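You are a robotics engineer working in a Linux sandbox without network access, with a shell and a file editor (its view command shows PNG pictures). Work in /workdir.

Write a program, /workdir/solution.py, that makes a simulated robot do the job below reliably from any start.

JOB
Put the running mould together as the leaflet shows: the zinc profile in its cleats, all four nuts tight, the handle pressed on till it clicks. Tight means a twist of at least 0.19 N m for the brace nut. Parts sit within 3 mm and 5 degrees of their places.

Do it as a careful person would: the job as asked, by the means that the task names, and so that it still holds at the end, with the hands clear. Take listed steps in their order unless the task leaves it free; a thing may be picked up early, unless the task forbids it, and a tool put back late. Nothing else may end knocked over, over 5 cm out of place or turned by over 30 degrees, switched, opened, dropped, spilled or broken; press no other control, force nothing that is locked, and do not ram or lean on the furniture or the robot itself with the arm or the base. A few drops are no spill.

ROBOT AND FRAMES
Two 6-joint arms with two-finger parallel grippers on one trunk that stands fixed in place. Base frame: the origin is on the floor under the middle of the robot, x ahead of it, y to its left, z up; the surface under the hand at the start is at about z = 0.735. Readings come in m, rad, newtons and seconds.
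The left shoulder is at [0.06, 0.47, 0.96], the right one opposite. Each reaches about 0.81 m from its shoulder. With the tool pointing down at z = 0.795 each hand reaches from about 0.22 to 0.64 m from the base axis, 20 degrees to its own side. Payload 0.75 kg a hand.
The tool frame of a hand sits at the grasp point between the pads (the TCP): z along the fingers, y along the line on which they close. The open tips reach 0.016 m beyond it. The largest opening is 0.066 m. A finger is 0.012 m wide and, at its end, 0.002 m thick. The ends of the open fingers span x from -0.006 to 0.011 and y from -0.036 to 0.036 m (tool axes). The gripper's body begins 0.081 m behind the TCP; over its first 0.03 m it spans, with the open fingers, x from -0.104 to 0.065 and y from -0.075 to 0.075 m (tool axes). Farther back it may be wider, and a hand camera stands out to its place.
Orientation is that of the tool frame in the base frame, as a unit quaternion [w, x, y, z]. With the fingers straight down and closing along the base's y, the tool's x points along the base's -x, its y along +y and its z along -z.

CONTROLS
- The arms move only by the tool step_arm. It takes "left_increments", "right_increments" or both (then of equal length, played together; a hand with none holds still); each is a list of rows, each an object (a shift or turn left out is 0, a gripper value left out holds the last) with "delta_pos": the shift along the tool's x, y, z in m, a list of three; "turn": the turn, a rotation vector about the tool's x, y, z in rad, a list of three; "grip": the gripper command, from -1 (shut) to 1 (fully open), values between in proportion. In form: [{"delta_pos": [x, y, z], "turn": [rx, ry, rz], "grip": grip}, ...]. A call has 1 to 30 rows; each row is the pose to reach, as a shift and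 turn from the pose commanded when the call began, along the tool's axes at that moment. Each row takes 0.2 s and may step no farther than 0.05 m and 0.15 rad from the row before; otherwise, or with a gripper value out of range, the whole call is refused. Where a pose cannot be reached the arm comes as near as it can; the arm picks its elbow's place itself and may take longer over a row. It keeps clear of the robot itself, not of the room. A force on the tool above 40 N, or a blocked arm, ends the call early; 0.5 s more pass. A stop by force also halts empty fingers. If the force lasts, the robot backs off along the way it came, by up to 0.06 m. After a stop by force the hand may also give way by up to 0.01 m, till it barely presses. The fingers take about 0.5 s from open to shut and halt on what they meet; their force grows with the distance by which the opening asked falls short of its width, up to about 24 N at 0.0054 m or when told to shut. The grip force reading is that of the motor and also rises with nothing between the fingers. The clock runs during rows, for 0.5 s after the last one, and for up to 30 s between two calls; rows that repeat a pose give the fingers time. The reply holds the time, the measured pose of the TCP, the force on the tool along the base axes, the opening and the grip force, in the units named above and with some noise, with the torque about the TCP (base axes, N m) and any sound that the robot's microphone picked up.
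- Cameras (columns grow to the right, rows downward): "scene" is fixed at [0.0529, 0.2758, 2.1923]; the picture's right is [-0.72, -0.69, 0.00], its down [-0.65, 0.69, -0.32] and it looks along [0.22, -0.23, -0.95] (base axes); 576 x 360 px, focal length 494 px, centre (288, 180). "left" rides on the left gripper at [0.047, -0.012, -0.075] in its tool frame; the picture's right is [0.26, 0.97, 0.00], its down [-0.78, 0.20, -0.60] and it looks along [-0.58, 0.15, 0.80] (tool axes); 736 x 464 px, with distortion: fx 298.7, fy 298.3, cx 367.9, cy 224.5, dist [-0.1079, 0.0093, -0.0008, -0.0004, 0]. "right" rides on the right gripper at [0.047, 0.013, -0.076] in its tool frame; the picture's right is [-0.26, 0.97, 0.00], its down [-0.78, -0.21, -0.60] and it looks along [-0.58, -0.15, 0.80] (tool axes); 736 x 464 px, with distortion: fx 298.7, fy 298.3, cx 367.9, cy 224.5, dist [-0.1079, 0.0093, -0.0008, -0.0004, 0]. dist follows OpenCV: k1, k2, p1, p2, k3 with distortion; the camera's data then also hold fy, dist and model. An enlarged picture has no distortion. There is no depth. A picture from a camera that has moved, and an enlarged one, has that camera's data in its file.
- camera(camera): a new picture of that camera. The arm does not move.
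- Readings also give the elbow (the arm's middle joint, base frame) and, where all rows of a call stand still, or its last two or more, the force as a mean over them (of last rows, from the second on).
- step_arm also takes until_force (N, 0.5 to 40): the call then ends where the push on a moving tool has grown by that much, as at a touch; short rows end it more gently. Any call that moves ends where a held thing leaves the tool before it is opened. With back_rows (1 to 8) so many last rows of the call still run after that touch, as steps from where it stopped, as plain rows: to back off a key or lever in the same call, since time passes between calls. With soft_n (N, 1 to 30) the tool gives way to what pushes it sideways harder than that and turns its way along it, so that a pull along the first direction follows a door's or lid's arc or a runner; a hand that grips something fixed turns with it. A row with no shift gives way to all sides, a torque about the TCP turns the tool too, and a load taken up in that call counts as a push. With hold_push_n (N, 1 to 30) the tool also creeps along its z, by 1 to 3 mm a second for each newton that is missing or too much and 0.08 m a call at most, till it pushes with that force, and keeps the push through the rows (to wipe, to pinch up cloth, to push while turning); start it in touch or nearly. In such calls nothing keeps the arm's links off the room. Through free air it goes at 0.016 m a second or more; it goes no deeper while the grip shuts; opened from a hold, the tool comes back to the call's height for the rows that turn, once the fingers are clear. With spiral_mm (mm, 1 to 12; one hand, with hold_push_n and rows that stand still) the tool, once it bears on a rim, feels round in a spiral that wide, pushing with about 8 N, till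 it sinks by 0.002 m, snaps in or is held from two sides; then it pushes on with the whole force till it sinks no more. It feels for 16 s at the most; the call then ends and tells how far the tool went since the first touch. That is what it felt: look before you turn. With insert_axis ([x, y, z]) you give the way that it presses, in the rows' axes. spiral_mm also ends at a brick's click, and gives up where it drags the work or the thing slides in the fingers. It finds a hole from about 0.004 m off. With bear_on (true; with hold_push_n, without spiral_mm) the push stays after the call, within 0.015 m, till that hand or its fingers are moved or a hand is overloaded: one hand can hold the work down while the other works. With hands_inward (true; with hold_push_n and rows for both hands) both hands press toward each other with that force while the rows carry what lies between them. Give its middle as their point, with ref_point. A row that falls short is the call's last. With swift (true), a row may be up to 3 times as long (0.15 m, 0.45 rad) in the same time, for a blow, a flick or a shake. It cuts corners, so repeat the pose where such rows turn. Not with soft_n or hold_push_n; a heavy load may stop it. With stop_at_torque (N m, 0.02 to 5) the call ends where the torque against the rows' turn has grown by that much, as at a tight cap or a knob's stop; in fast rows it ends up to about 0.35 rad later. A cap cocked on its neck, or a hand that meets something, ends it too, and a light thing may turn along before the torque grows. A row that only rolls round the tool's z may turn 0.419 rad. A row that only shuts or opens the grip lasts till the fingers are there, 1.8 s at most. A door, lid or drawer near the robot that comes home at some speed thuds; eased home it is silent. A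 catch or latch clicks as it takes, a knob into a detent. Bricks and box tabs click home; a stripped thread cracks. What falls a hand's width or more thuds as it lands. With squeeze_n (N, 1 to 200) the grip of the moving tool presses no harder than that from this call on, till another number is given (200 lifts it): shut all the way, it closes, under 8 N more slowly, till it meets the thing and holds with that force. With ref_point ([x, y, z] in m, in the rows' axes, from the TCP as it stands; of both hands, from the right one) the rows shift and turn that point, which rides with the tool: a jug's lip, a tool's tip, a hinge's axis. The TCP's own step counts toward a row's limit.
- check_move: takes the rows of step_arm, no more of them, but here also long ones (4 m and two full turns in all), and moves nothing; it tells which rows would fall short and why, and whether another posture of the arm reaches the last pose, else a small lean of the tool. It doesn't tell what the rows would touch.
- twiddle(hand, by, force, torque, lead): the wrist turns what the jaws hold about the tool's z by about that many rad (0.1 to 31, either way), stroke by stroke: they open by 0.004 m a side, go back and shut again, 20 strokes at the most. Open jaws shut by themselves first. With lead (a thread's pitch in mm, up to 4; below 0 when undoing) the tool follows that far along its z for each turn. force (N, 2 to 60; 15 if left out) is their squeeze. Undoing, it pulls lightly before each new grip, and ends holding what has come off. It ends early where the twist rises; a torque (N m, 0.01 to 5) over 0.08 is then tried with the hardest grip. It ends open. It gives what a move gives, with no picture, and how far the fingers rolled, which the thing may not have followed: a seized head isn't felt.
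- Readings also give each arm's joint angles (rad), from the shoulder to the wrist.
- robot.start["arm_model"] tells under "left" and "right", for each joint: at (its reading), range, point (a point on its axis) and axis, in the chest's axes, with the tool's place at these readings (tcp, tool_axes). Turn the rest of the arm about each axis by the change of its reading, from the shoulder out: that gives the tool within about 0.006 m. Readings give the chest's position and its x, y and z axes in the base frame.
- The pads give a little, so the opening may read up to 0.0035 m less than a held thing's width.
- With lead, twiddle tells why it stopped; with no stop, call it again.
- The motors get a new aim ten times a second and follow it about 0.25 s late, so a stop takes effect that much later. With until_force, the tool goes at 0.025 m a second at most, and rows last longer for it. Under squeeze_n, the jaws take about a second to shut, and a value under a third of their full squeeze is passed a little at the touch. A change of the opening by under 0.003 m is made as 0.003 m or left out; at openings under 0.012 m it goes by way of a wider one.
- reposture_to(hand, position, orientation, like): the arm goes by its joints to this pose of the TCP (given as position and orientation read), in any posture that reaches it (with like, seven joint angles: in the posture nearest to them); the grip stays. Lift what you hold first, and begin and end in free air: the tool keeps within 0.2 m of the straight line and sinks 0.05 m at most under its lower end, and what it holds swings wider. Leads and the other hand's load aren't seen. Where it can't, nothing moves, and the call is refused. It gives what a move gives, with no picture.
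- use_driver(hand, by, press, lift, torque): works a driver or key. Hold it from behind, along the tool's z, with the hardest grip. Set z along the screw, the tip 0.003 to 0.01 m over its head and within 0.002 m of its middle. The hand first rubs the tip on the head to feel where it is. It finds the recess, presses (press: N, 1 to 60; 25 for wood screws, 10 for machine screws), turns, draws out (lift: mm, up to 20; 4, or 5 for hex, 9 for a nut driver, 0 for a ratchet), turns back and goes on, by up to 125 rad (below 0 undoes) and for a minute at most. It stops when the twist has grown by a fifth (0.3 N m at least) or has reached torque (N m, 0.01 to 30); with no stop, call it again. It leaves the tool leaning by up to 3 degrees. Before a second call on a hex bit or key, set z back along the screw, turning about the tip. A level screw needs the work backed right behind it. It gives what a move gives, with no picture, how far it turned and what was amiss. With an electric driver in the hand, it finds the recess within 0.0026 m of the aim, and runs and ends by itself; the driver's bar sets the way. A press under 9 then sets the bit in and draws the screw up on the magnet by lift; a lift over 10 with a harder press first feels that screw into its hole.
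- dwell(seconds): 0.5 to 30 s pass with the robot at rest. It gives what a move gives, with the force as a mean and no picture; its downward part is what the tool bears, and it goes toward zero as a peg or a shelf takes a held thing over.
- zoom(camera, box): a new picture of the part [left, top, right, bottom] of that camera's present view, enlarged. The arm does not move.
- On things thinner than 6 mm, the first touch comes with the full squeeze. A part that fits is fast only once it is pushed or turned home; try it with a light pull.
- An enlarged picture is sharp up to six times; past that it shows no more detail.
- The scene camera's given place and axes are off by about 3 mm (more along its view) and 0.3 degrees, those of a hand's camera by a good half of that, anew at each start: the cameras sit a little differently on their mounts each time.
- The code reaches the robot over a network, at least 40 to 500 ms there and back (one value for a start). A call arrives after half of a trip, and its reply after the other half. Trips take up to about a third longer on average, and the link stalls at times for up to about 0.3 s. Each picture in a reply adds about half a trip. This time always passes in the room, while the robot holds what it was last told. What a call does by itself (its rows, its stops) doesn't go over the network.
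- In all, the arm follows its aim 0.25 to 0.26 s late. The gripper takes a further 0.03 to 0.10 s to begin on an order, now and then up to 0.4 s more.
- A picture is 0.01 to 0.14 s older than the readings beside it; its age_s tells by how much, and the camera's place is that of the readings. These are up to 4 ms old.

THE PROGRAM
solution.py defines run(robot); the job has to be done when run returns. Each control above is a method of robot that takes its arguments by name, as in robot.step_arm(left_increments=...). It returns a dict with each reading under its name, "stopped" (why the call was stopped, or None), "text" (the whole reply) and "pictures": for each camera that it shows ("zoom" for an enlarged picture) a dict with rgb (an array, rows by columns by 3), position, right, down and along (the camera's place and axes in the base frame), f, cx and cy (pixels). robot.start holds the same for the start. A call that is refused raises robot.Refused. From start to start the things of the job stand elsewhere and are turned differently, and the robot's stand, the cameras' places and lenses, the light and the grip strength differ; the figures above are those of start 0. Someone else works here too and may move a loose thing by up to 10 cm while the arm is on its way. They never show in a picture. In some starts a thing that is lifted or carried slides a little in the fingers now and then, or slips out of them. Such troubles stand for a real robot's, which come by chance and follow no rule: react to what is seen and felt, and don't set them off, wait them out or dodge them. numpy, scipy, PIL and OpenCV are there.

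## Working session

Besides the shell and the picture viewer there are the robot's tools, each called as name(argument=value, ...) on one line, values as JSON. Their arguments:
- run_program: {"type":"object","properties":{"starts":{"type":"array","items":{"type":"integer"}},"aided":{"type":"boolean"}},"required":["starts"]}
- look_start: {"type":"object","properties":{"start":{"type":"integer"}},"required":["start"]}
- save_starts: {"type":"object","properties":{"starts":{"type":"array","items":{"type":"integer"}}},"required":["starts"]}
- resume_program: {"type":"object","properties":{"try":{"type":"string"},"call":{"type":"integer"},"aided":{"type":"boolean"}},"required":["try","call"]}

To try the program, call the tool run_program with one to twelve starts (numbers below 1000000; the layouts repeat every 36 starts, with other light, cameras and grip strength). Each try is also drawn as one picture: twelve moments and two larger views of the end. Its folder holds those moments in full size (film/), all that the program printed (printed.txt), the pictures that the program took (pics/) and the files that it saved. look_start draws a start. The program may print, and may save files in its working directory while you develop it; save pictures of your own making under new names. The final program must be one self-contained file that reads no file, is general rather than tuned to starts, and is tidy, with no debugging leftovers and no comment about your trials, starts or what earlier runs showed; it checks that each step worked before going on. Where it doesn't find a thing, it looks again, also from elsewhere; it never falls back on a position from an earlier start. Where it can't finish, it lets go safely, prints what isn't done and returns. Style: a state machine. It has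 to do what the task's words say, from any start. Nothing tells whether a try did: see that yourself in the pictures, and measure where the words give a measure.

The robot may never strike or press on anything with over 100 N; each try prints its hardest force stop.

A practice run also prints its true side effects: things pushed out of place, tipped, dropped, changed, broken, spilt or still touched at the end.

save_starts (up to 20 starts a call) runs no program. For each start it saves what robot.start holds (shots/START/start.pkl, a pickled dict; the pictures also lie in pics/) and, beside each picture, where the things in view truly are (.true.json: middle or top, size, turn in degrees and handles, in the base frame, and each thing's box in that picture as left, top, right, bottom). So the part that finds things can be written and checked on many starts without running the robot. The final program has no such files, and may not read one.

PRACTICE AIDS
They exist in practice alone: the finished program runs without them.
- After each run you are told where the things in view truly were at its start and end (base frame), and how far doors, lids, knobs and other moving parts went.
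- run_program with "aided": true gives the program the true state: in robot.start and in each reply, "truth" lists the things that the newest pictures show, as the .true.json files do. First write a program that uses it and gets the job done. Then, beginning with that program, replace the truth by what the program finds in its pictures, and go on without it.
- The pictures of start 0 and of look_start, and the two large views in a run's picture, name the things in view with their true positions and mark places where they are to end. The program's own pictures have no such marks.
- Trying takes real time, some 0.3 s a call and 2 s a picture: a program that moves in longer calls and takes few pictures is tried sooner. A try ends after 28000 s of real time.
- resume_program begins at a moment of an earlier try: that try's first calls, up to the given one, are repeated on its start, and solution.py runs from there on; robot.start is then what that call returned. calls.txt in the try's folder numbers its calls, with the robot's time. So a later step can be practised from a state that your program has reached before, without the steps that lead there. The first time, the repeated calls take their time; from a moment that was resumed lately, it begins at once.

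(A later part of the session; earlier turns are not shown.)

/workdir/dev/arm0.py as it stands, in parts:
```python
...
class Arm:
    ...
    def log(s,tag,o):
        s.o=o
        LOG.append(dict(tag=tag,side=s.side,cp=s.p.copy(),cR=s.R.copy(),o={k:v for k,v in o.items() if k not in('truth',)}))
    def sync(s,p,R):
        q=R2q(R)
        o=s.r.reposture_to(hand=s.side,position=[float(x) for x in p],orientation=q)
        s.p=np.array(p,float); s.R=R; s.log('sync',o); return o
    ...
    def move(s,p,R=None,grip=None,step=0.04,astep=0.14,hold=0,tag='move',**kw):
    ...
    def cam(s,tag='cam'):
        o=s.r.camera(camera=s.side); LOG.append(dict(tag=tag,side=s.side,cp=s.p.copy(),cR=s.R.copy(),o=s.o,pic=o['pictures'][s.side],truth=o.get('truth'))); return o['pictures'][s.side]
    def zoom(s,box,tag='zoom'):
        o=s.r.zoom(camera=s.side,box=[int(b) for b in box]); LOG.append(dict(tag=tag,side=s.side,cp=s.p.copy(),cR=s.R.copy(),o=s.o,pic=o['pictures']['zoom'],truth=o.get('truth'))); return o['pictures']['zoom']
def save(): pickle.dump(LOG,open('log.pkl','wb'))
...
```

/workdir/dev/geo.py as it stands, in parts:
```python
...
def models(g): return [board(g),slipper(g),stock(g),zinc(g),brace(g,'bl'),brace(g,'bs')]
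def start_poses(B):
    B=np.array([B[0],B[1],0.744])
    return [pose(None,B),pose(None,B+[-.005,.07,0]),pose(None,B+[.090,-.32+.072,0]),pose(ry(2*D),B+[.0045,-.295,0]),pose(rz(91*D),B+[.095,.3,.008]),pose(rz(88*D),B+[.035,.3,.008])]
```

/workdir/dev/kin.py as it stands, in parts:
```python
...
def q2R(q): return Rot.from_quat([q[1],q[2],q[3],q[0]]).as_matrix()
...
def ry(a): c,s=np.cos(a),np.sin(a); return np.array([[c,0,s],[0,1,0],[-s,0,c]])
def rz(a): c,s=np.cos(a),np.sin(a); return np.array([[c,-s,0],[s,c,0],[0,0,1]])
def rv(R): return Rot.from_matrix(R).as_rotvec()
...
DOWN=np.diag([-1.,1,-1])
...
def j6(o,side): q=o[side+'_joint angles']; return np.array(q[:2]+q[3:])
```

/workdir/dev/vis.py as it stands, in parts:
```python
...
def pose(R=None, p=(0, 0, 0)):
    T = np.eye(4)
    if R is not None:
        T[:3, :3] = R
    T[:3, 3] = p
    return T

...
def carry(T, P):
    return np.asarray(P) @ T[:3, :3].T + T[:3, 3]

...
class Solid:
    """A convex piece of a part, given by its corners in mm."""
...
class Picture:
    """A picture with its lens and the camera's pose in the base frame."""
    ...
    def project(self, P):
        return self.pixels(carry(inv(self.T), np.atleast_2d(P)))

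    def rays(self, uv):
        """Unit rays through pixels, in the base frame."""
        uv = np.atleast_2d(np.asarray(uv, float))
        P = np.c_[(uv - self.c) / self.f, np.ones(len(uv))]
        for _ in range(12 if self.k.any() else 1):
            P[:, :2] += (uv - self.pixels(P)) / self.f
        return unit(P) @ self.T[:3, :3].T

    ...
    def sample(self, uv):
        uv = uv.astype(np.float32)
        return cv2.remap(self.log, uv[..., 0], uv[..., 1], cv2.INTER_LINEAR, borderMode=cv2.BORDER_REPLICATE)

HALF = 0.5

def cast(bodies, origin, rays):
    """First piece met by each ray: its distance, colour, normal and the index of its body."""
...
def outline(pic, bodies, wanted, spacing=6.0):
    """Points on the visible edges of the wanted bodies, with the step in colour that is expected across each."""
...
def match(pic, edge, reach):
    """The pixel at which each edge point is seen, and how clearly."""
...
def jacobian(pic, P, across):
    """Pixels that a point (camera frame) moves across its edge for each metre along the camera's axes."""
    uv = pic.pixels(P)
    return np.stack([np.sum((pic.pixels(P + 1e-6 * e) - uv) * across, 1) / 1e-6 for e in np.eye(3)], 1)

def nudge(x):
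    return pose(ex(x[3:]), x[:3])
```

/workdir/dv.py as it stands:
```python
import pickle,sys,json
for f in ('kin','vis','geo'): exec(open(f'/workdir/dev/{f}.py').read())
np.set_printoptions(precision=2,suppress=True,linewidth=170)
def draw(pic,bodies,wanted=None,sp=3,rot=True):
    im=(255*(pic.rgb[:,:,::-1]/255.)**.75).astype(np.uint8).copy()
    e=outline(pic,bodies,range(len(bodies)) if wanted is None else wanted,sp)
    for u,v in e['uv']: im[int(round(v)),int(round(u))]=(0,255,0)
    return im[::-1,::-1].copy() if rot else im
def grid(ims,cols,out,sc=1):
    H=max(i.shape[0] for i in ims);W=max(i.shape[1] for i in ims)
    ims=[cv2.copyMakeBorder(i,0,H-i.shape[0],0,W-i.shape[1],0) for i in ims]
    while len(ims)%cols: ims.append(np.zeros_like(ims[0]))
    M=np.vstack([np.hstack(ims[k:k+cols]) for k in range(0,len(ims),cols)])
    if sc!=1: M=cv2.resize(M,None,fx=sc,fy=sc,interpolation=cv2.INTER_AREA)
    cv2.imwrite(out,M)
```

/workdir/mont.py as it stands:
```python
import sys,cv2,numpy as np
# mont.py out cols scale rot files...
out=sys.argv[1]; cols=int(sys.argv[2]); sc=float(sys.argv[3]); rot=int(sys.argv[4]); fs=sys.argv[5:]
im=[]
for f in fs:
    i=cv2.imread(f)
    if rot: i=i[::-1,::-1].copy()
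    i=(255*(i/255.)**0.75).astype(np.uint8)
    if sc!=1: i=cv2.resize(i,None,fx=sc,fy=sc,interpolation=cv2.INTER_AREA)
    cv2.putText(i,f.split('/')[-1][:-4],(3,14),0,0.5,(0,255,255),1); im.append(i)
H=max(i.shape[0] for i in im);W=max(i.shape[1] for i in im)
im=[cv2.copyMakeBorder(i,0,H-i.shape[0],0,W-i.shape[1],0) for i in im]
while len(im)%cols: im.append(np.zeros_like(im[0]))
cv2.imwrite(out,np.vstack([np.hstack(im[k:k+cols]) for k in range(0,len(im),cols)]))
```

View /workdir/pics/a.png

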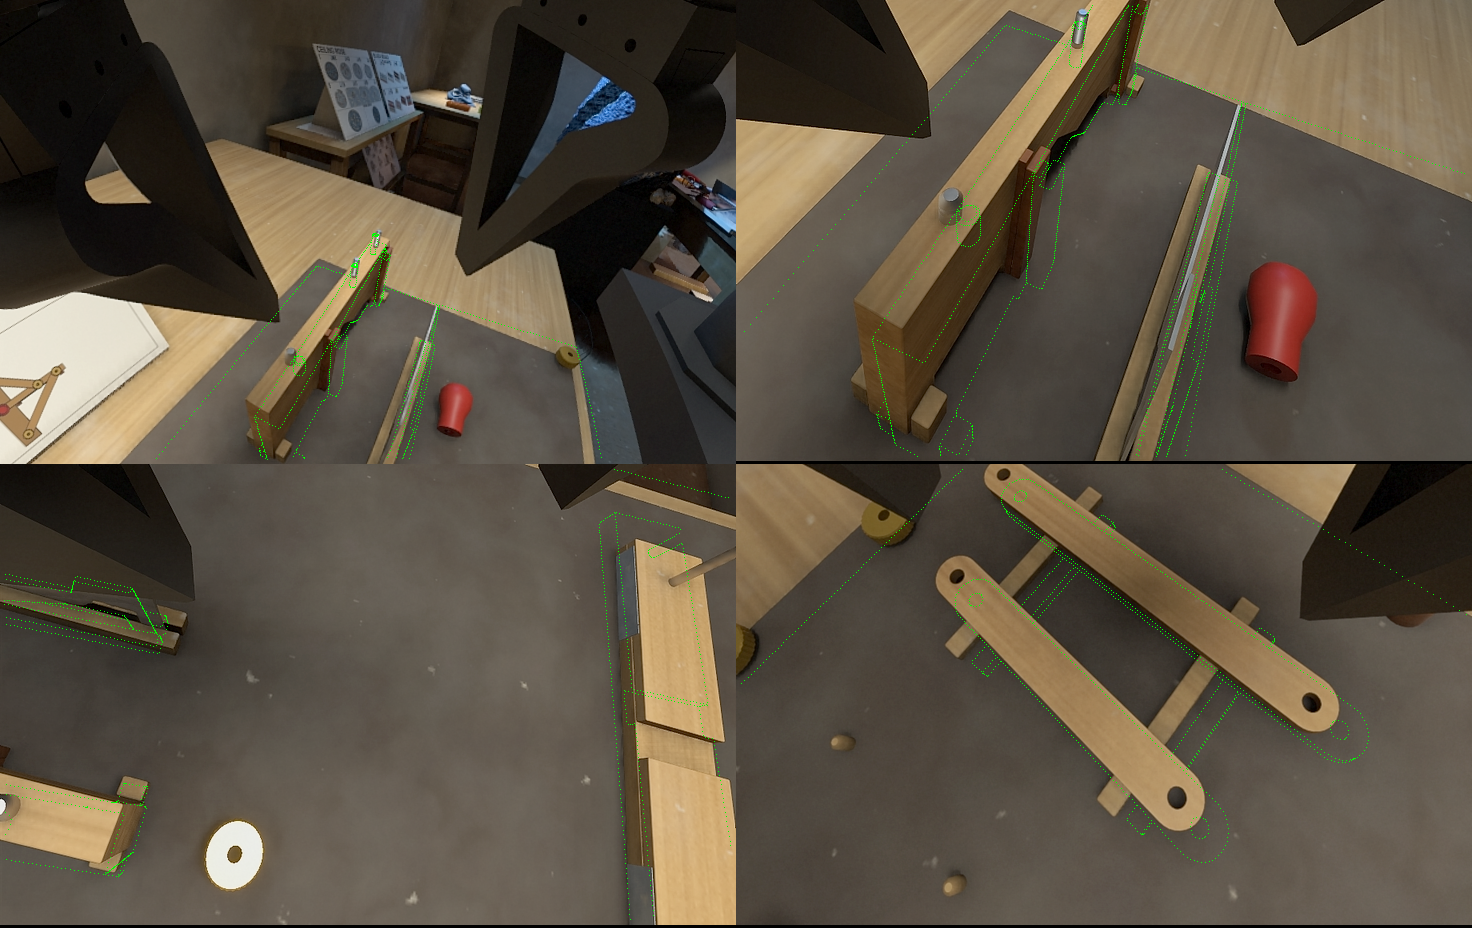

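```bash
cd /workdir; cat dev/kin.py dev/arm0.py > solution.py; cat >> solution.py <<'E'
np.set_printoptions(precision=4,suppress=True,linewidth=150)
def run(robot):
    L=Arm(robot,'left'); R=Arm(robot,'right')
    L.sync([0.25,0.45,1.05],DOWN); R.sync([0.25,-0.45,1.05],DOWN)
    L.move([0.55,0.55,0.9],ry(15*D)@DOWN@rz(0)) if False else L.move([0.52,0.55,0.85],ry(5*D)@DOWN)
    for g in (1,0.33,-0.33,-0.8,-1):
        o=L.move(L.p,grip=g,hold=4); print(g,o['left_width'],o['left_grasp_force']); L.cam()
    L.move([0.35,0.3,1.05],DOWN)
    L.move([0.36,0.15,0.95],grip=-0.33)
    R.move([0.36,-0.2,1.05],DOWN)
    R.move([0.36,-0.1,1.0],rz(70*D)@ry(-65*D)@DOWN); R.cam(); R.zoom([368-200,30,368+200,280])
    L.move([0.36,0.15,0.95],rz(-90*D)@DOWN); R.zoom([368-200,30,368+200,280])
    L.move([0.36,0.15,0.95],grip=1,hold=3); R.zoom([368-200,30,368+200,280])
    save()
E
```

```text
(no output)
```

run_program(starts=[0], aided=true)

```text
start 0: the program ran to its end; ended at 35 s after 23 calls; force stops 0; side effects: none; picture: runs/009_start0/film.png
truly, at the start (base frame, m): stock middle [0.486, -0.36, 0.797], turned -90.0 degrees; zinc profile middle [0.406, -0.335, 0.795], turned -90.0 degrees; pillar middle [0.566, 0.154, 0.774], turned 8.0 degrees; long brace middle [0.495, 0.26, 0.757], turned -89.0 degrees; pillar middle [0.286, 0.266, 0.774], turned -19.0 degrees; short brace middle [0.435, 0.26, 0.757], turned -92.0 degrees; brace nut middle [0.335, 0.403, 0.752], turned 45.0 degrees; brace nut middle [0.435, 0.391, 0.752], turned -119.0 degrees; brace nut middle [0.491, -0.201, 0.752], turned -119.0 degrees; brace nut middle [0.231, -0.48, 0.752], turned 125.0 degrees; red handle middle [0.358, -0.35, 0.758], turned 2.0 degrees;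 slipper middle [0.395, 0.03, 0.797], turned -90.0 degrees; running mould work board middle [0.4, -0.04, 0.749], turned -90.0 degrees; leaflet middle [0.742, -0.078, 0.868], turned -93.0 degrees
truly, at the end (base frame, m): stock middle [0.486, -0.36, 0.797], turned -90.0 degrees; pillar middle [0.566, 0.154, 0.774], turned 8.0 degrees; long brace middle [0.495, 0.26, 0.757], turned -89.0 degrees; pillar middle [0.286, 0.266, 0.774], turned -19.0 degrees; short brace middle [0.435, 0.26, 0.757], turned -92.0 degrees; brace nut middle [0.335, 0.403, 0.752], turned 45.0 degrees; brace nut middle [0.435, 0.391, 0.752], turned -119.0 degrees; brace nut middle [0.491, -0.201, 0.752], turned -119.0 degrees; brace nut middle [0.231, -0.48, 0.752], turned 125.0 degrees; red handle middle [0.358, -0.35, 0.758], turned 2.0 degrees; slipper middle [0.395, 0.03, 0.797], turned -90.0 degrees; running mould work board middle [0.4, -0.04, 0.749], turned -90.0 degrees; leaflet middle [0.742, -0.078, 0.868], turned -93.0 degrees
1 0.066 0.0
0.33 0.0441 0.0
-0.33 0.0219 0.0
-0.8 0.006 0.0
-1 0.0 18.9
```

```bash
cd /workdir; d=$(ls -d runs/* | tail -1); F=($(ls $d/pics/*left.png)); Z=($(ls $d/pics/*zoom.png)); python3 mont.py pics/a.png 2 1 0 ${F[1]} ${F[3]} ${F[5]} ${Z[@]}
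```

```text
(no output)
```

View /workdir/pics/a.png

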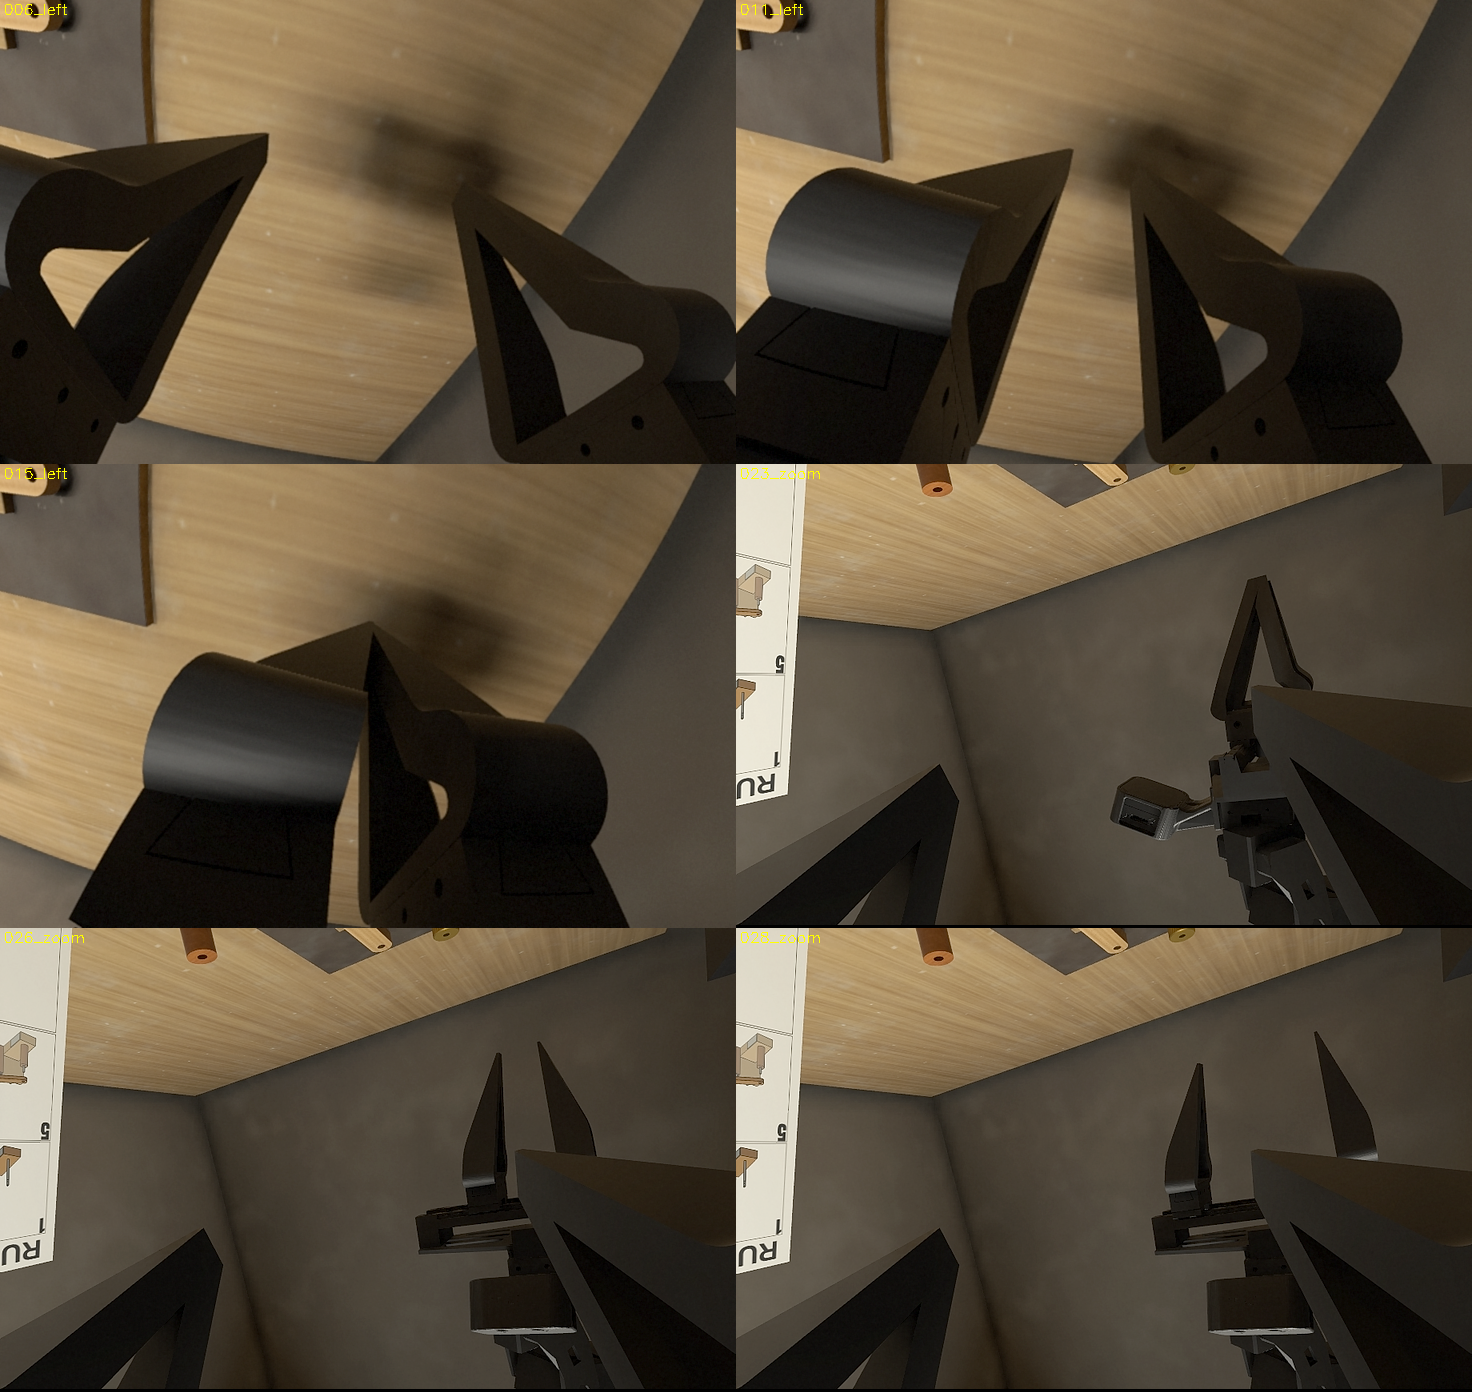

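```bash
cd /workdir; cat > t.py <<'E'
exec(open('dv.py').read())
L=[e for e in pickle.load(open('runs/009_start0/log.pkl','rb')) if 'pic' in e]
def tool(e): return pose(q2R(e['o'][e['side']+'_orientation']),e['o'][e['side']+'_position'])
def bp(e,uv,y):
    p=Picture(e['pic']); p.T=inv(tool(e))@p.T; r=p.rays(uv); o=p.T[:3,3]
    return (o+r*((y*MM-o[1])/r[:,1])[:,None])*1e3
print(bp(L[0],[(269,133),(267,162),(136,415),(120,422),(140,185),(100,178),(60,170),(25,195),(7,250),(15,290)],-33))
print(bp(L[0],[(462,180),(453,203),(493,440),(505,460),(590,283),(645,287),(672,310),(680,345),(665,380)],33))
print(bp(L[2],[(336,150),(334,170),(240,444)],-11))
print(bp(L[2],[(400,168),(394,186),(410,445),(495,258),(540,262),(565,300),(555,375)],11))
# side views of the other hand
for i in (6,7,8):
    e=L[i]; p=Picture(e['pic']); T=pose(q2R(e['o']['left_orientation']),e['o']['left_position']); p.T=inv(T)@p.T
    print(i,p.T[:3,3],p.project([[0,0,0.016],[0,0.033,0.016],[0,-0.033,0.016]]))
    o=p.T[:3,3]
    if i==6:
        r=p.rays([(520,112),(476,250),(575,215),(375,335),(400,312),(440,322),(425,375),(478,365),(478,295)]); print((o+r*((-0.011-o[1])/r[:,1])[:,None])*1e3)
    if i==8:
        r=p.rays([(463,135),(580,104),(430,245),(473,250),(641,225),(612,225),(416,290),(418,322),(472,355),(472,400)]); print((o+r*((0-o[0])/r[:,0])[:,None])*1e3)
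E
python3 t.py
```

```text
[[ 10.72 -33.     9.74]
 [  0.69 -33.    10.33]
 [ -3.6  -33.   -62.9 ]
 [  0.31 -33.   -65.25]
 [ 26.55 -33.   -49.11]
 [ 30.41 -33.   -54.39]
 [ 33.26 -33.   -58.17]
 [ 33.16 -33.   -61.64]
 [ 30.58 -33.   -64.55]
 [ 27.55 -33.   -65.53]]
[[  7.84  33.    17.02]
 [ -1.01  33.    15.17]
 [-16.55  33.   -56.83]
 [-14.16  33.   -61.51]
 [ 22.45  33.   -44.94]
 [ 29.09  33.   -51.84]
 [ 29.92  33.   -56.68]
 [ 27.93  33.   -60.69]
 [ 23.61  33.   -63.07]]
[[ 2133.66   -11.   -4916.02]
 [  -49.16   -11.     113.73]
 [   63.63   -11.     -80.14]]
[[  4.79  11.    21.43]
 [ -2.45  11.    20.69]
 [-10.63  11.   -59.74]
 [ 25.95  11.   -47.52]
 [ 31.53  11.   -53.98]
 [ 31.69  11.   -59.34]
 [ 26.68  11.   -64.25]]
6 [ 0.04 -0.33 -0.05] [[519.62 126.07]
 [527.92 134.24]
 [509.56 116.16]]
[[   2.83  -11.     21.18]
 [ -36.16  -11.    -50.31]
 [  23.92  -11.    -43.09]
 [-120.27  -11.    -94.63]
 [ -96.88  -11.    -81.09]
 [ -69.11  -11.    -92.63]
 [ -87.78  -11.   -128.8 ]
 [ -48.44  -11.   -125.75]
 [ -40.01  -11.    -78.95]]
7 [ 0.04 -0.33 -0.05] [[519.43 128.53]
 [527.72 136.53]
 [509.36 118.83]]
8 [ 0.04 -0.33 -0.05] [[519.47 129.76]
 [527.77 137.67]
 [509.42 120.17]]
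[[    0.    -145.13    -8.03]
 [    0.    1210.8    267.14]
 [    0.    -203.84   -44.88]
 [    0.    -160.23   -48.51]
 [    0.   -1450.     -29.11]
 [    0.    9170.39  -118.25]
 [    0.    -220.4    -55.04]
 [    0.    -223.29   -62.45]
 [    0.    -184.56   -80.17]
 [    0.    -193.24   -92.14]]
```

```bash
cd /workdir; cat >> dev/geo.py <<'E'
def fingers(width,grow=1.0):
    S=[]
    for s in(-1,1):
        def piece(pts): return Solid([(x,s*(width/MM/2+t),z) for x,z,t0,t1 in pts for t in(t0-grow*.5,t1+grow)],'finger',0)
        g=grow
        S+=[piece([(-2.5-g,17+g,0,2),(8+g,17+g,0,2),(-16-g,-58,0,22),(-14-g,-64,0,22),(23+g,-44,0,21),(0,-25,0,18)]),
            piece([(22,-43+g,0,22),(29+g,-49,0,22),(32+g,-56,0,22),(30+g,-62,0,22),(26+g,-66,0,22),(-14,-64,0,22)]),
            piece([(-14,-62,2,26),(27+g,-62,2,26),(-14,-95,2,26),(27+g,-95,2,26)])]
    return S
E
cat >> dv.py <<'E'
def tool(e): return pose(q2R(e['o'][e['side']+'_orientation']),e['o'][e['side']+'_position'])
def fill(pic,bodies,rot=False):
    h,w=pic.rgb.shape[:2]; uv=np.mgrid[0:w:2,0:h:2].reshape(2,-1).T
    d=cast(bodies,pic.T[:3,3],pic.rays(uv))[0]; m=np.isfinite(d).reshape((w+1)//2,(h+1)//2).T.astype(np.uint8)
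    im=(255*(pic.rgb[:,:,::-1]/255.)**.6).astype(np.uint8).copy()
    cv2.drawContours(im,[c*2 for c in cv2.findContours(m,cv2.RETR_LIST,cv2.CHAIN_APPROX_NONE)[0]],-1,(0,255,0),1); return im
E
cat > t.py <<'E'
exec(open('dv.py').read())
L=[e for e in pickle.load(open('runs/009_start0/log.pkl','rb')) if 'pic' in e]
ims=[fill(Picture(L[i]['pic']),[(fingers(L[i]['o'][L[i]['side']+'_width']),tool(L[i]))]) for i in (0,2,4,5)]
grid(ims,2,'pics/a.png',0.75)
E
python3 t.py
```

```text
(no output)
```

View /workdir/pics/a.png

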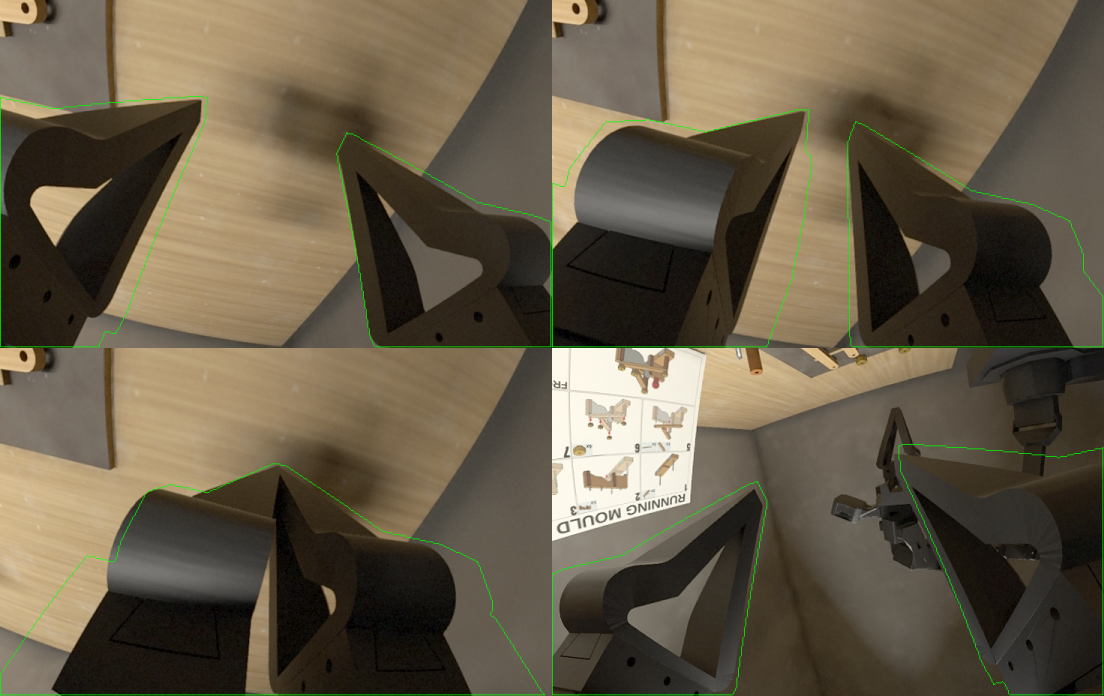

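```bash
cd /workdir; sed -i 's/(-16-g,-58,0,22),(-14-g,-64,0,22),(23+g,-44,0,21),(0,-25,0,18)/(-16-g,-58,2.5,20),(-14-g,-64,2.5,20),(23+g,-44,2,20),(0,-25,1.5,17)/; s/(22,-43+g,0,22),(29+g,-49,0,22),(32+g,-56,0,22),(30+g,-62,0,22),(26+g,-66,0,22),(-14,-64,0,22)/(22,-43+g,2,20),(28+g,-49,2,20),(31+g,-56,2,20),(29+g,-62,2,20),(25+g,-66,2,20),(-14,-64,2.5,20)/; s/(-14,-62,2,26),(27+g,-62,2,26),(-14,-95,2,26),(27+g,-95,2,26)/(-14,-62,3,21),(24+g,-62,3,21),(-14,-95,3,21),(24+g,-95,3,21)/' dev/geo.py
cat >> dv.py <<'E'
BACK=(([box((-3000,3000),(-3000,3000),(-100,0),'board',0)]),pose())
def terms(pic,bodies,wanted,reach,sp):
    e=outline(pic,bodies,wanted,sp); tg,cl=match(pic,e,reach)
    e['r']=np.sum((e['uv']-tg)*e['across'],1); e['clear']=cl; e['tg']=tg
    Pc=np.zeros_like(e['point'])
    for b in wanted:
        k=e['body']==b; Pc[k]=carry(inv(pic.T)@bodies[b][1],e['point'][k])
    e['Pc']=Pc; e['g']=jacobian(pic,Pc,e['across']); return e
def fitcam(pic,bodies,wanted,sched,sig=(.01,.01,.01,.05,.05,.05),T0=None):
    T0=pic.T.copy() if T0 is None else T0
    for reach in sched:
        e=terms(pic,bodies,wanted,reach,7)
        J=-np.c_[e['g'],np.cross(e['Pc'],e['g'])]; x=np.zeros(6)
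        dT=inv(T0)@pic.T; x0=np.r_[dT[:3,3],rv(dT[:3,:3])]; W=np.diag(1/np.array(sig)**2)*reach**2
        for it in range(8):
            r=e['r']+J@x; s=max(reach*(1-it/9)*.6,.7); w=e['clear']*e['weight']/(1+(r/s)**2)**2
            x=np.linalg.solve((J.T*w)@J+W,-(J.T*w)@e['r']-W@x0)
        pic.T=pic.T@nudge(x)
    r=e['r']+J@x
    return np.mean((np.abs(r)<1.5)*e['clear']) if len(r) else 0,len(r)
E
cat > t.py <<'E'
exec(open('dv.py').read())
out=[]
for run,B in (('008_start0',[.4,-.04]),('008_start7',[.45,-.04])):
  L=[e for e in pickle.load(open(f'runs/{run}/log.pkl','rb')) if 'pic' in e]
  base=list(zip(models(G),start_poses(B)))+[BACK]
  for i,e in enumerate(L):
    if e['tag']!='cam': continue
    p=Picture(e['pic']); bodies=base+[(fingers(.066),tool(e))]
    best=None
    for dx,dy in ((0,0),(.03,0),(-.03,0),(0,.03),(0,-.03)):
        p.T=p.read@nudge([0,0,0,dx,dy,0]); bodies[-1]=(bodies[-1][0],p.T@inv(p.read)@tool(e))
        s=fitcam(p,bodies,range(6),(14,10,7,5,3),T0=p.read)
        if best is None or s[0]>best[0][0]: best=(s,p.T.copy())
    p.T=best[1]; Tt=p.T@inv(p.read)@tool(e)
    print(run[-1],i,e['side'][0],'%.2f %d'%best[0],(Tt[:3,3]-tool(e)[:3,3])*1e3,rv(Tt[:3,:3]@tool(e)[:3,:3].T)/D,j6(e['o'],e['side']))
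    out.append((run,i,best))
pickle.dump(out,open('fit0.pkl','wb'))
E
time python3 t.py | awk 'NR%3==0'
```

```text
0 3 r 0.70 543 [-0.49  3.29 -3.11] [-0.82  3.65  2.83] [ 0.65  0.44  1.31 -0.3   1.6   1.63]
0 8 r 0.56 534 [ 2.06 -4.7  -5.91] [-2.05  2.66  1.74] [ 1.01 -0.07  2.   -0.55  1.27  1.57]
0 12 r 0.61 692 [-5.11  0.36  1.96] [0.68 2.31 2.92] [ 0.38  0.45  1.42 -0.12  1.47 -0.62]
0 17 r 0.74 841 [-0.82 -4.65  2.75] [1.39 2.87 3.75] [ 0.31  0.4   1.15 -0.1   1.75 -1.54]
0 21 r 0.69 685 [ 4.23 -4.43  1.09] [0.05 1.32 3.77] [ 0.56  0.21  1.62  0.18  1.13 -3.01]
0 26 r 0.74 712 [ 4.6  -4.7   1.56] [0.06 1.33 3.95] [ 0.55  0.19  1.51  0.17  1.26 -3.01]
0 30 r 0.62 511 [ 3.49 -6.45  3.86] [0.53 0.92 3.75] [ 0.56  0.36  1.57  0.25  1.13 -3.02]
0 35 r 0.81 367 [ 3.02 -1.83 -0.02] [-1.5   2.35  3.58] [ 0.89  0.58  1.04 -0.15  1.56 -3.01]
0 39 r 0.68 364 [-0.15 -5.36 -1.09] [-2.24 -0.32  2.7 ] [ 0.81 -0.09  2.14 -0.12  0.6  -3.  ]
0 44 l 0.91 430 [-1.58 -2.69 -2.87] [-2.85  0.52 -0.59] [ 0.57  0.78  0.76 -0.06  1.8   2.4 ]
0 48 l 0.91 431 [-2.54 -2.88 -0.94] [-2.91 -0.17 -0.04] [ 0.55  0.55  1.11 -0.01  1.64  1.  ]
0 53 l 0.85 440 [-1.12 -5.17  0.78] [-1.76 -0.85  0.9 ] [ 0.41 -0.13  2.07  0.12  0.98  0.03]
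0 57 l 0.79 847 [ 1.28 -1.48 -2.29] [-3.05  0.02 -0.57] [ 0.39  0.65  0.81  0.    1.89 -1.48]
0 62 l 0.82 547 [ 3.34 -3.53 -1.56] [-2.73 -0.69 -0.06] [ 0.17  0.62  1.01  0.24  1.71 -2.13]
0 66 l 0.91 471 [-1.54 -5.04 -0.08] [-2.6   0.75 -0.5 ] [ 0.71  0.6   0.98  0.07  1.58 -3.06]
0 71 l 0.90 433 [-1.88 -4.93 -0.44] [-2.64  0.9  -0.6 ] [ 0.75  0.65  0.89  0.04  1.64 -3.06]
0 75 l 0.90 439 [-2.71 -5.55  0.08] [-1.87  1.19 -0.21] [ 0.89  0.16  1.64 -0.14  1.1  -3.06]
0 80 l 0.84 458 [-5.7  -0.59 -4.04] [-0.87  2.41  0.44] [ 1.19  0.18  2.1  -0.9   0.72 -1.83]
7 0 r 0.78 480 [ 0.1  -0.4   0.48] [-1.45 -0.24 -4.  ] [ 0.6   0.69  0.71 -0.33  1.86  2.42]
7 5 r 0.67 513 [ 2.18 -0.06 -3.85] [-1.59  1.63 -3.84] [ 0.38  0.26  1.56 -0.09  1.23  1.55]
7 9 r 0.52 633 [-1.57 -0.36 -1.87] [-1.51  2.18 -3.37] [ 0.13  0.53  1.26  0.17  1.5  -0.24]
7 14 r 0.57 792 [-3.22  1.61 -4.69] [ 0.49  2.19 -2.33] [-0.11  0.34  1.66  0.46  1.22 -1.41]
7 18 r 0.62 731 [-0.39 -0.1  -1.39] [-1.63  1.46 -3.77] [ 0.3   0.6   1.2  -0.09  1.5  -1.78]
7 22 r 0.52 529 [-1.94 -1.13 -2.74] [-1.68  1.41 -3.08] [ 0.61  0.35  1.43  0.07  1.15 -3.06]
7 27 r 0.66 548 [ 1.13 -4.03 -2.48] [-1.08  1.78 -3.58] [ 0.63  0.36  1.4   0.05  1.16 -3.06]
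7 31 r 0.67 256 [-0.69 -2.08 -4.66] [-1.    0.09 -3.44] [ 0.83  0.23  1.89 -0.33  0.66 -3.06]
7 36 r 0.68 332 [-0.13 -3.38 -2.46] [-0.68 -2.16 -3.6 ] [ 1.14  0.89  0.82 -0.59  1.59 -2.9 ]
7 40 l 0.87 392 [-0.97  1.14 -0.08] [1.7  1.41 2.91] [0.37 0.55 1.24 0.12 1.34 2.24]
7 45 l 0.92 360 [-1.2   3.22  0.22] [1.58 0.39 3.34] [ 0.58  0.43  1.2  -0.07  1.46  1.77]
7 49 l 0.90 431 [ 0.3   2.98 -0.91] [ 2.32 -0.38  3.34] [ 0.56  0.53  1.21 -0.11  1.48  0.43]
7 54 l 0.85 513 [-0.37  4.44 -2.05] [0.35 0.51 2.96] [ 0.44 -0.1   2.   -0.04  0.95 -0.52]
7 58 l 0.75 796 [ 3.15  0.31 -1.85] [1.24 1.94 2.82] [ 0.29  0.42  1.46  0.12  1.22 -1.84]
7 63 l 0.90 486 [ -4.25   5.99 -13.37] [3.55 1.91 3.56] [ 0.76  1.03  0.33 -0.14  1.85 -2.92]
7 67 l 0.90 439 [-0.17  1.62 -2.33] [2.15 0.17 3.32] [ 0.76  1.04  0.37 -0.13  1.82 -3.06]
7 72 l 0.91 448 [ 0.15  1.26 -2.29] [2.22 0.16 3.27] [ 0.76  0.99  0.47 -0.13  1.77 -3.06]
7 76 l 0.91 454 [ 0.18  1.35 -2.59] [2.25 0.19 3.29] [ 0.77  0.99  0.49 -0.13  1.76 -3.06]
7 81 l 0.77 434 [ 1.    1.55 -2.94] [1.01 1.28 2.8 ] [ 0.73  0.36  1.77 -0.11  0.66 -3.06]
real	0m56.283s
user	0m56.100s
sys	0m0.314s
```

```bash
cd /workdir; cat > geofit.py <<'E'
exec(open('dv.py').read())
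import os
F=pickle.load(open('fit0.pkl','rb')); runs={'008_start0':[.4,-.04],'008_start7':[.45,-.04]}
logs={r:[e for e in pickle.load(open(f'runs/{r}/log.pkl','rb')) if 'pic' in e] for r in runs}
V=[]
for run,i,(s,T) in F:
    L=logs[run]; e=L[i]
    if e['side']=='left' and j6(e['o'],'left')[5]<-3.0 and i%3: continue
    pics=[Picture(e['pic'])]
    if i+1<len(L) and L[i+1]['tag']=='zoom': pics.append(Picture(L[i+1]['pic']))
    for p in pics: p.log=p.log.astype(np.float32)
    V.append(dict(run=run,i=i,pics=pics,T=T,hand=inv(pics[0].read)@tool(e),side=e['side'],o=e['o'],cp=e['cp'],cR=e['cR']))
del logs
g=dict(G); P={r:start_poses(B) for r,B in runs.items()}
if os.path.exists('geofit.pkl') and 'fresh' not in sys.argv:
    g0,P,VT=pickle.load(open('geofit.pkl','rb')); g.update({k:v for k,v in g0.items() if k in G})
    for v,t in zip(V,VT): v['T']=t['T']
g.update(json.loads(sys.argv[2]) if len(sys.argv)>2 and sys.argv[2][0]=='{' else {})
fixed=['bd_x','bd_y','bd_h','k_peg','z_t','c_bot']
keys=[k for k in g if k not in fixed]; nk=len(keys); FI=fingers(.066)
for reach in eval(sys.argv[1]):
    M=models(g); dM=[models({**g,k:g[k]+.01}) for k in keys]
    dC=[[np.array([(m[b][i].corners-s.corners)/.01 for m in dM]) for i,s in enumerate(M[b])] for b in range(6)]
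    n=nk+2*36+6*len(V); H=np.zeros((n,n)); rhs=np.zeros(n); data=[]
    for vi,v in enumerate(V):
        ri=list(runs).index(v['run'])
        for p in v['pics']:
            p.T=v['T']; bodies=list(zip(M,P[v['run']]))+[BACK,(FI,v['T']@v['hand'])]
            e=terms(p,bodies,range(6),int(reach*(1.6 if p.f[0]>400 else 1)),5); N=len(e['r'])
            J=np.zeros((N,nk+36+6)); J[:,-6:]=-np.c_[e['g'],np.cross(e['Pc'],e['g'])]
            for b in range(6):
                k=np.flatnonzero(e['body']==b); gb=e['g'][k]@(inv(p.T)@bodies[b][1])[:3,:3]
                J[k,nk+6*b:nk+6*b+6]=np.c_[gb,np.cross(e['point'][k],gb)]
                for si in np.unique(e['ident'][k,0]).astype(int):
                    m=e['ident'][k,0]==si; idn=e['ident'][k[m]]; d=dC[b][si]
                    dp=d[:,idn[:,1].astype(int)]*(1-idn[:,3])[None,:,None]+d[:,idn[:,2].astype(int)]*idn[:,3][None,:,None]
                    J[k[m],:nk]=np.einsum('knc,nc->nk',dp,gb[m])
            idx=np.r_[np.arange(nk),nk+36*ri+np.arange(36),nk+72+6*vi+np.arange(6)]
            data.append((idx,J.astype(np.float32),e['r'],e['clear'],1.6 if p.f[0]>400 else 1))
    sig=np.r_[np.full(nk,.5),np.tile([1e-7]*6+[1e-3,1e-3,1e-7,1e-7,1e-7,.01]+[1e-3,1e-3,1e-7,1e-7,1e-7,.01]+[1e-3,1e-3,1e-7,.01,.01,.01]+[1e-3,1e-3,1e-3,1e-7,1e-7,.01]*2,2),np.tile([.003]*3+[.02]*3,len(V))]
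    x=np.zeros(n)
    for it in range(5):
        H=np.diag(1/sig**2); rhs=np.zeros(n); s=max(reach*(1-it/6)*.6,.6); rs=[]
        for idx,J,r0,cl,z in data:
            r=r0+J@x[idx]; w=cl/(1+(r/s/z)**2)**2; rs.append(r[cl>.5])
            H[np.ix_(idx,idx)]+=(J.T*w)@J; rhs[idx]-=(J.T*w)@r0
        x=np.linalg.solve(H,rhs)
    for k,d in zip(keys,x): g[k]+=d
    for ri,r in enumerate(runs): P[r]=[T@nudge(x[nk+36*ri+6*b:][:6]) for b,T in enumerate(P[r])]
    for vi,v in enumerate(V): v['T']=v['T']@nudge(x[nk+72+6*vi:][:6])
    rs=np.concatenate(rs); print(reach,np.median(np.abs(rs)),np.mean(np.abs(rs)<1),flush=True)
print(' '.join(f'{k}={v:.2f}' for k,v in g.items()))
for r in runs:
    for T in P[r][1:]: print((T[:3,3]-P[r][0][:3,3])*1e3,rv(T[:3,:3])/D)
pickle.dump((g,P,[{k:(v[k] if k!='o' else {a:b for a,b in v[k].items() if a!='pictures'}) for k in v if k!='pics'} for v in V]),open('geofit.pkl','wb'))
M=models(g); ims=[]
for v in V:
    if len(v['pics'])>1:
        p=v['pics'][1]; p.T=v['T']; cv2.imwrite(f"pics/ov_{v['run'][-1]}_{v['i']}.png",draw(p,list(zip(M,P[v['run']]))+[BACK,(FI,v['T']@v['hand'])],range(6),4))
E
time python3 geofit.py "(8,8,6,5,4,3)"; ls pics | tr '\n' ' '
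```

```text
a.png b.png c.png leafA.png leafB.png Traceback (most recent call last):
  File "/workdir/geofit.py", line 29, in <module>
    e=terms(p,bodies,range(6),int(reach*(1.6 if p.f[0]>400 else 1)),5); N=len(e['r'])
  File "<string>", line 24, in terms
  File "<string>", line 179, in match
  File "<string>", line 171, in responses
  File "<string>", line 107, in sample
cv2.error: OpenCV(4.12.0) /io/opencv/modules/imgproc/src/imgwarp.cpp:1703: error: (-215:Assertion failed) !_map1.empty() in function 'remap'


real	0m6.507s
user	0m5.445s
sys	0m1.164s
```

```bash
cd /workdir; python3 - <<'E'
s=open('dev/vis.py').read()
s=s.replace("""        uv = uv.astype(np.float32)
        return cv2.remap""","""        uv = uv.astype(np.float32)
        if not uv.size:
            return np.zeros(uv.shape[:2] + (3,))
        return cv2.remap""")
open('dev/vis.py','w').write(s)
E
time python3 geofit.py "(8,8,6,5,4,3)"; ls pics | tr '\n' ' '
```

```text
8 0.3935806210347623 0.8329669422340569
8 0.35476169872149255 0.8667417188989635
6 0.33576280532119185 0.8820619149285597
5 0.3262545549713991 0.8853667791326106
4 0.3136589890207612 0.8929258077590597
3 0.2993551640889679 0.8976471076437879
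sl_l=125.76 sl_w=25.11 sl_h=23.16 gr_w=9.70 gr_z=13.30 st_x=100.65 st_r=2.55 st_top=106.19 st_ch=0.23 st_tr=2.10 k_t=9.07 k_h=84.40 k_a=36.70 k_b=-187.84 k_s3=-105.58 k_s4=-164.14 k_peg=0.00 peg_r=3.53 peg_top=96.77 c1a=-32.41 c1b=-45.49 c1c=-45.22 c2a=-178.70 c2b=-172.34 c2c=-166.23 c_t=12.31 c_o=16.81 c_top=84.72 c_lip=81.14 c_bot=0.00 n1=20.67 n2=-32.56 nz=13.23 a1=-47.30 a1z=51.27 a2=-76.32 a2z=49.25 a3=-109.27 a3z=23.78 a4=-137.32 a4z=23.89 a5=-161.72 a5z=9.41 z_l=65.51 z_t=1.00 z_h=79.01 z_tab=101.35 z_ta=41.18 z_tb=39.47 bl=93.99 bs=71.07 b_w=11.30 b_h=9.88 b_hole=3.67 bat_x0=10.11 bat_x1=120.58 bat_y0=251.00 bat_y1=351.52 bat_w=5.07 bat_h=6.82 zh_x=4.78 zh_in=1.54 zh_out=9.54 zh_y0=-371.14 zh_y1=-221.21 zh_h=18.11 bk_x=86.29 bk_in=9.62 bk_out=17.42 bk_y0=-215.82 bk_y1=-417.87 bk_w=5.84 bk_h=14.94 bd_x=180.00 bd_y=450.00 bd_h=9.00
[-5.16 70.21  0.  ] [-0.    0.   -0.07]
[  90.42 -245.89    0.  ] [-0.  0.  0.]
[   5.67 -296.47   -0.05] [ 0.31  1.1  -0.1 ]
[ 95.48 301.18   7.52] [-0. -0. 91.]
[ 35.16 301.25   7.58] [ 0.   -0.   87.99]
[-5.42 70.32  0.  ] [ 0.    0.   -0.08]
[  90.32 -245.88    0.  ] [-0. -0. -0.]
[   5.38 -296.79   -0.04] [ 0.23  1.18 -0.04]
[ 95.54 301.19   7.46] [-0.   -0.   90.96]
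[ 35.18 301.31   7.4 ] [-0.   -0.   87.98]
a.png b.png c.png leafA.png leafB.png ov_0_0.png ov_0_12.png ov_0_15.png ov_0_18.png ov_0_21.png ov_0_24.png ov_0_27.png ov_0_3.png ov_0_30.png ov_0_33.png ov_0_36.png ov_0_39.png ov_0_42.png ov_0_45.png ov_0_48.png ov_0_51.png ov_0_54.png ov_0_57.png ov_0_6.png ov_0_60.png ov_0_63.png ov_0_66.png ov_0_69.png ov_0_72.png ov_0_75.png ov_0_78.png ov_0_81.png ov_0_9.png ov_7_0.png ov_7_12.png ov_7_15.png ov_7_18.png ov_7_22.png ov_7_25.png ov_7_28.png ov_7_3.png ov_7_31.png ov_7_34.png ov_7_37.png ov_7_40.png ov_7_43.png ov_7_46.png ov_7_49.png ov_7_52.png ov_7_55.png ov_7_58.png ov_7_6.png ov_7_9.png 
real	0m35.899s
user	0m39.288s
sys	0m1.147s
```

```bash
cd /workdir; python3 - <<'E'
import cv2,numpy as np
ims=[cv2.imread(f'pics/ov_{n}.png') for n in ('0_3','0_9','7_9','7_6')]
cv2.imwrite('pics/a.png',np.vstack([np.hstack(ims[:2]),np.hstack(ims[2:])]))
E
```

```text
(no output)
```

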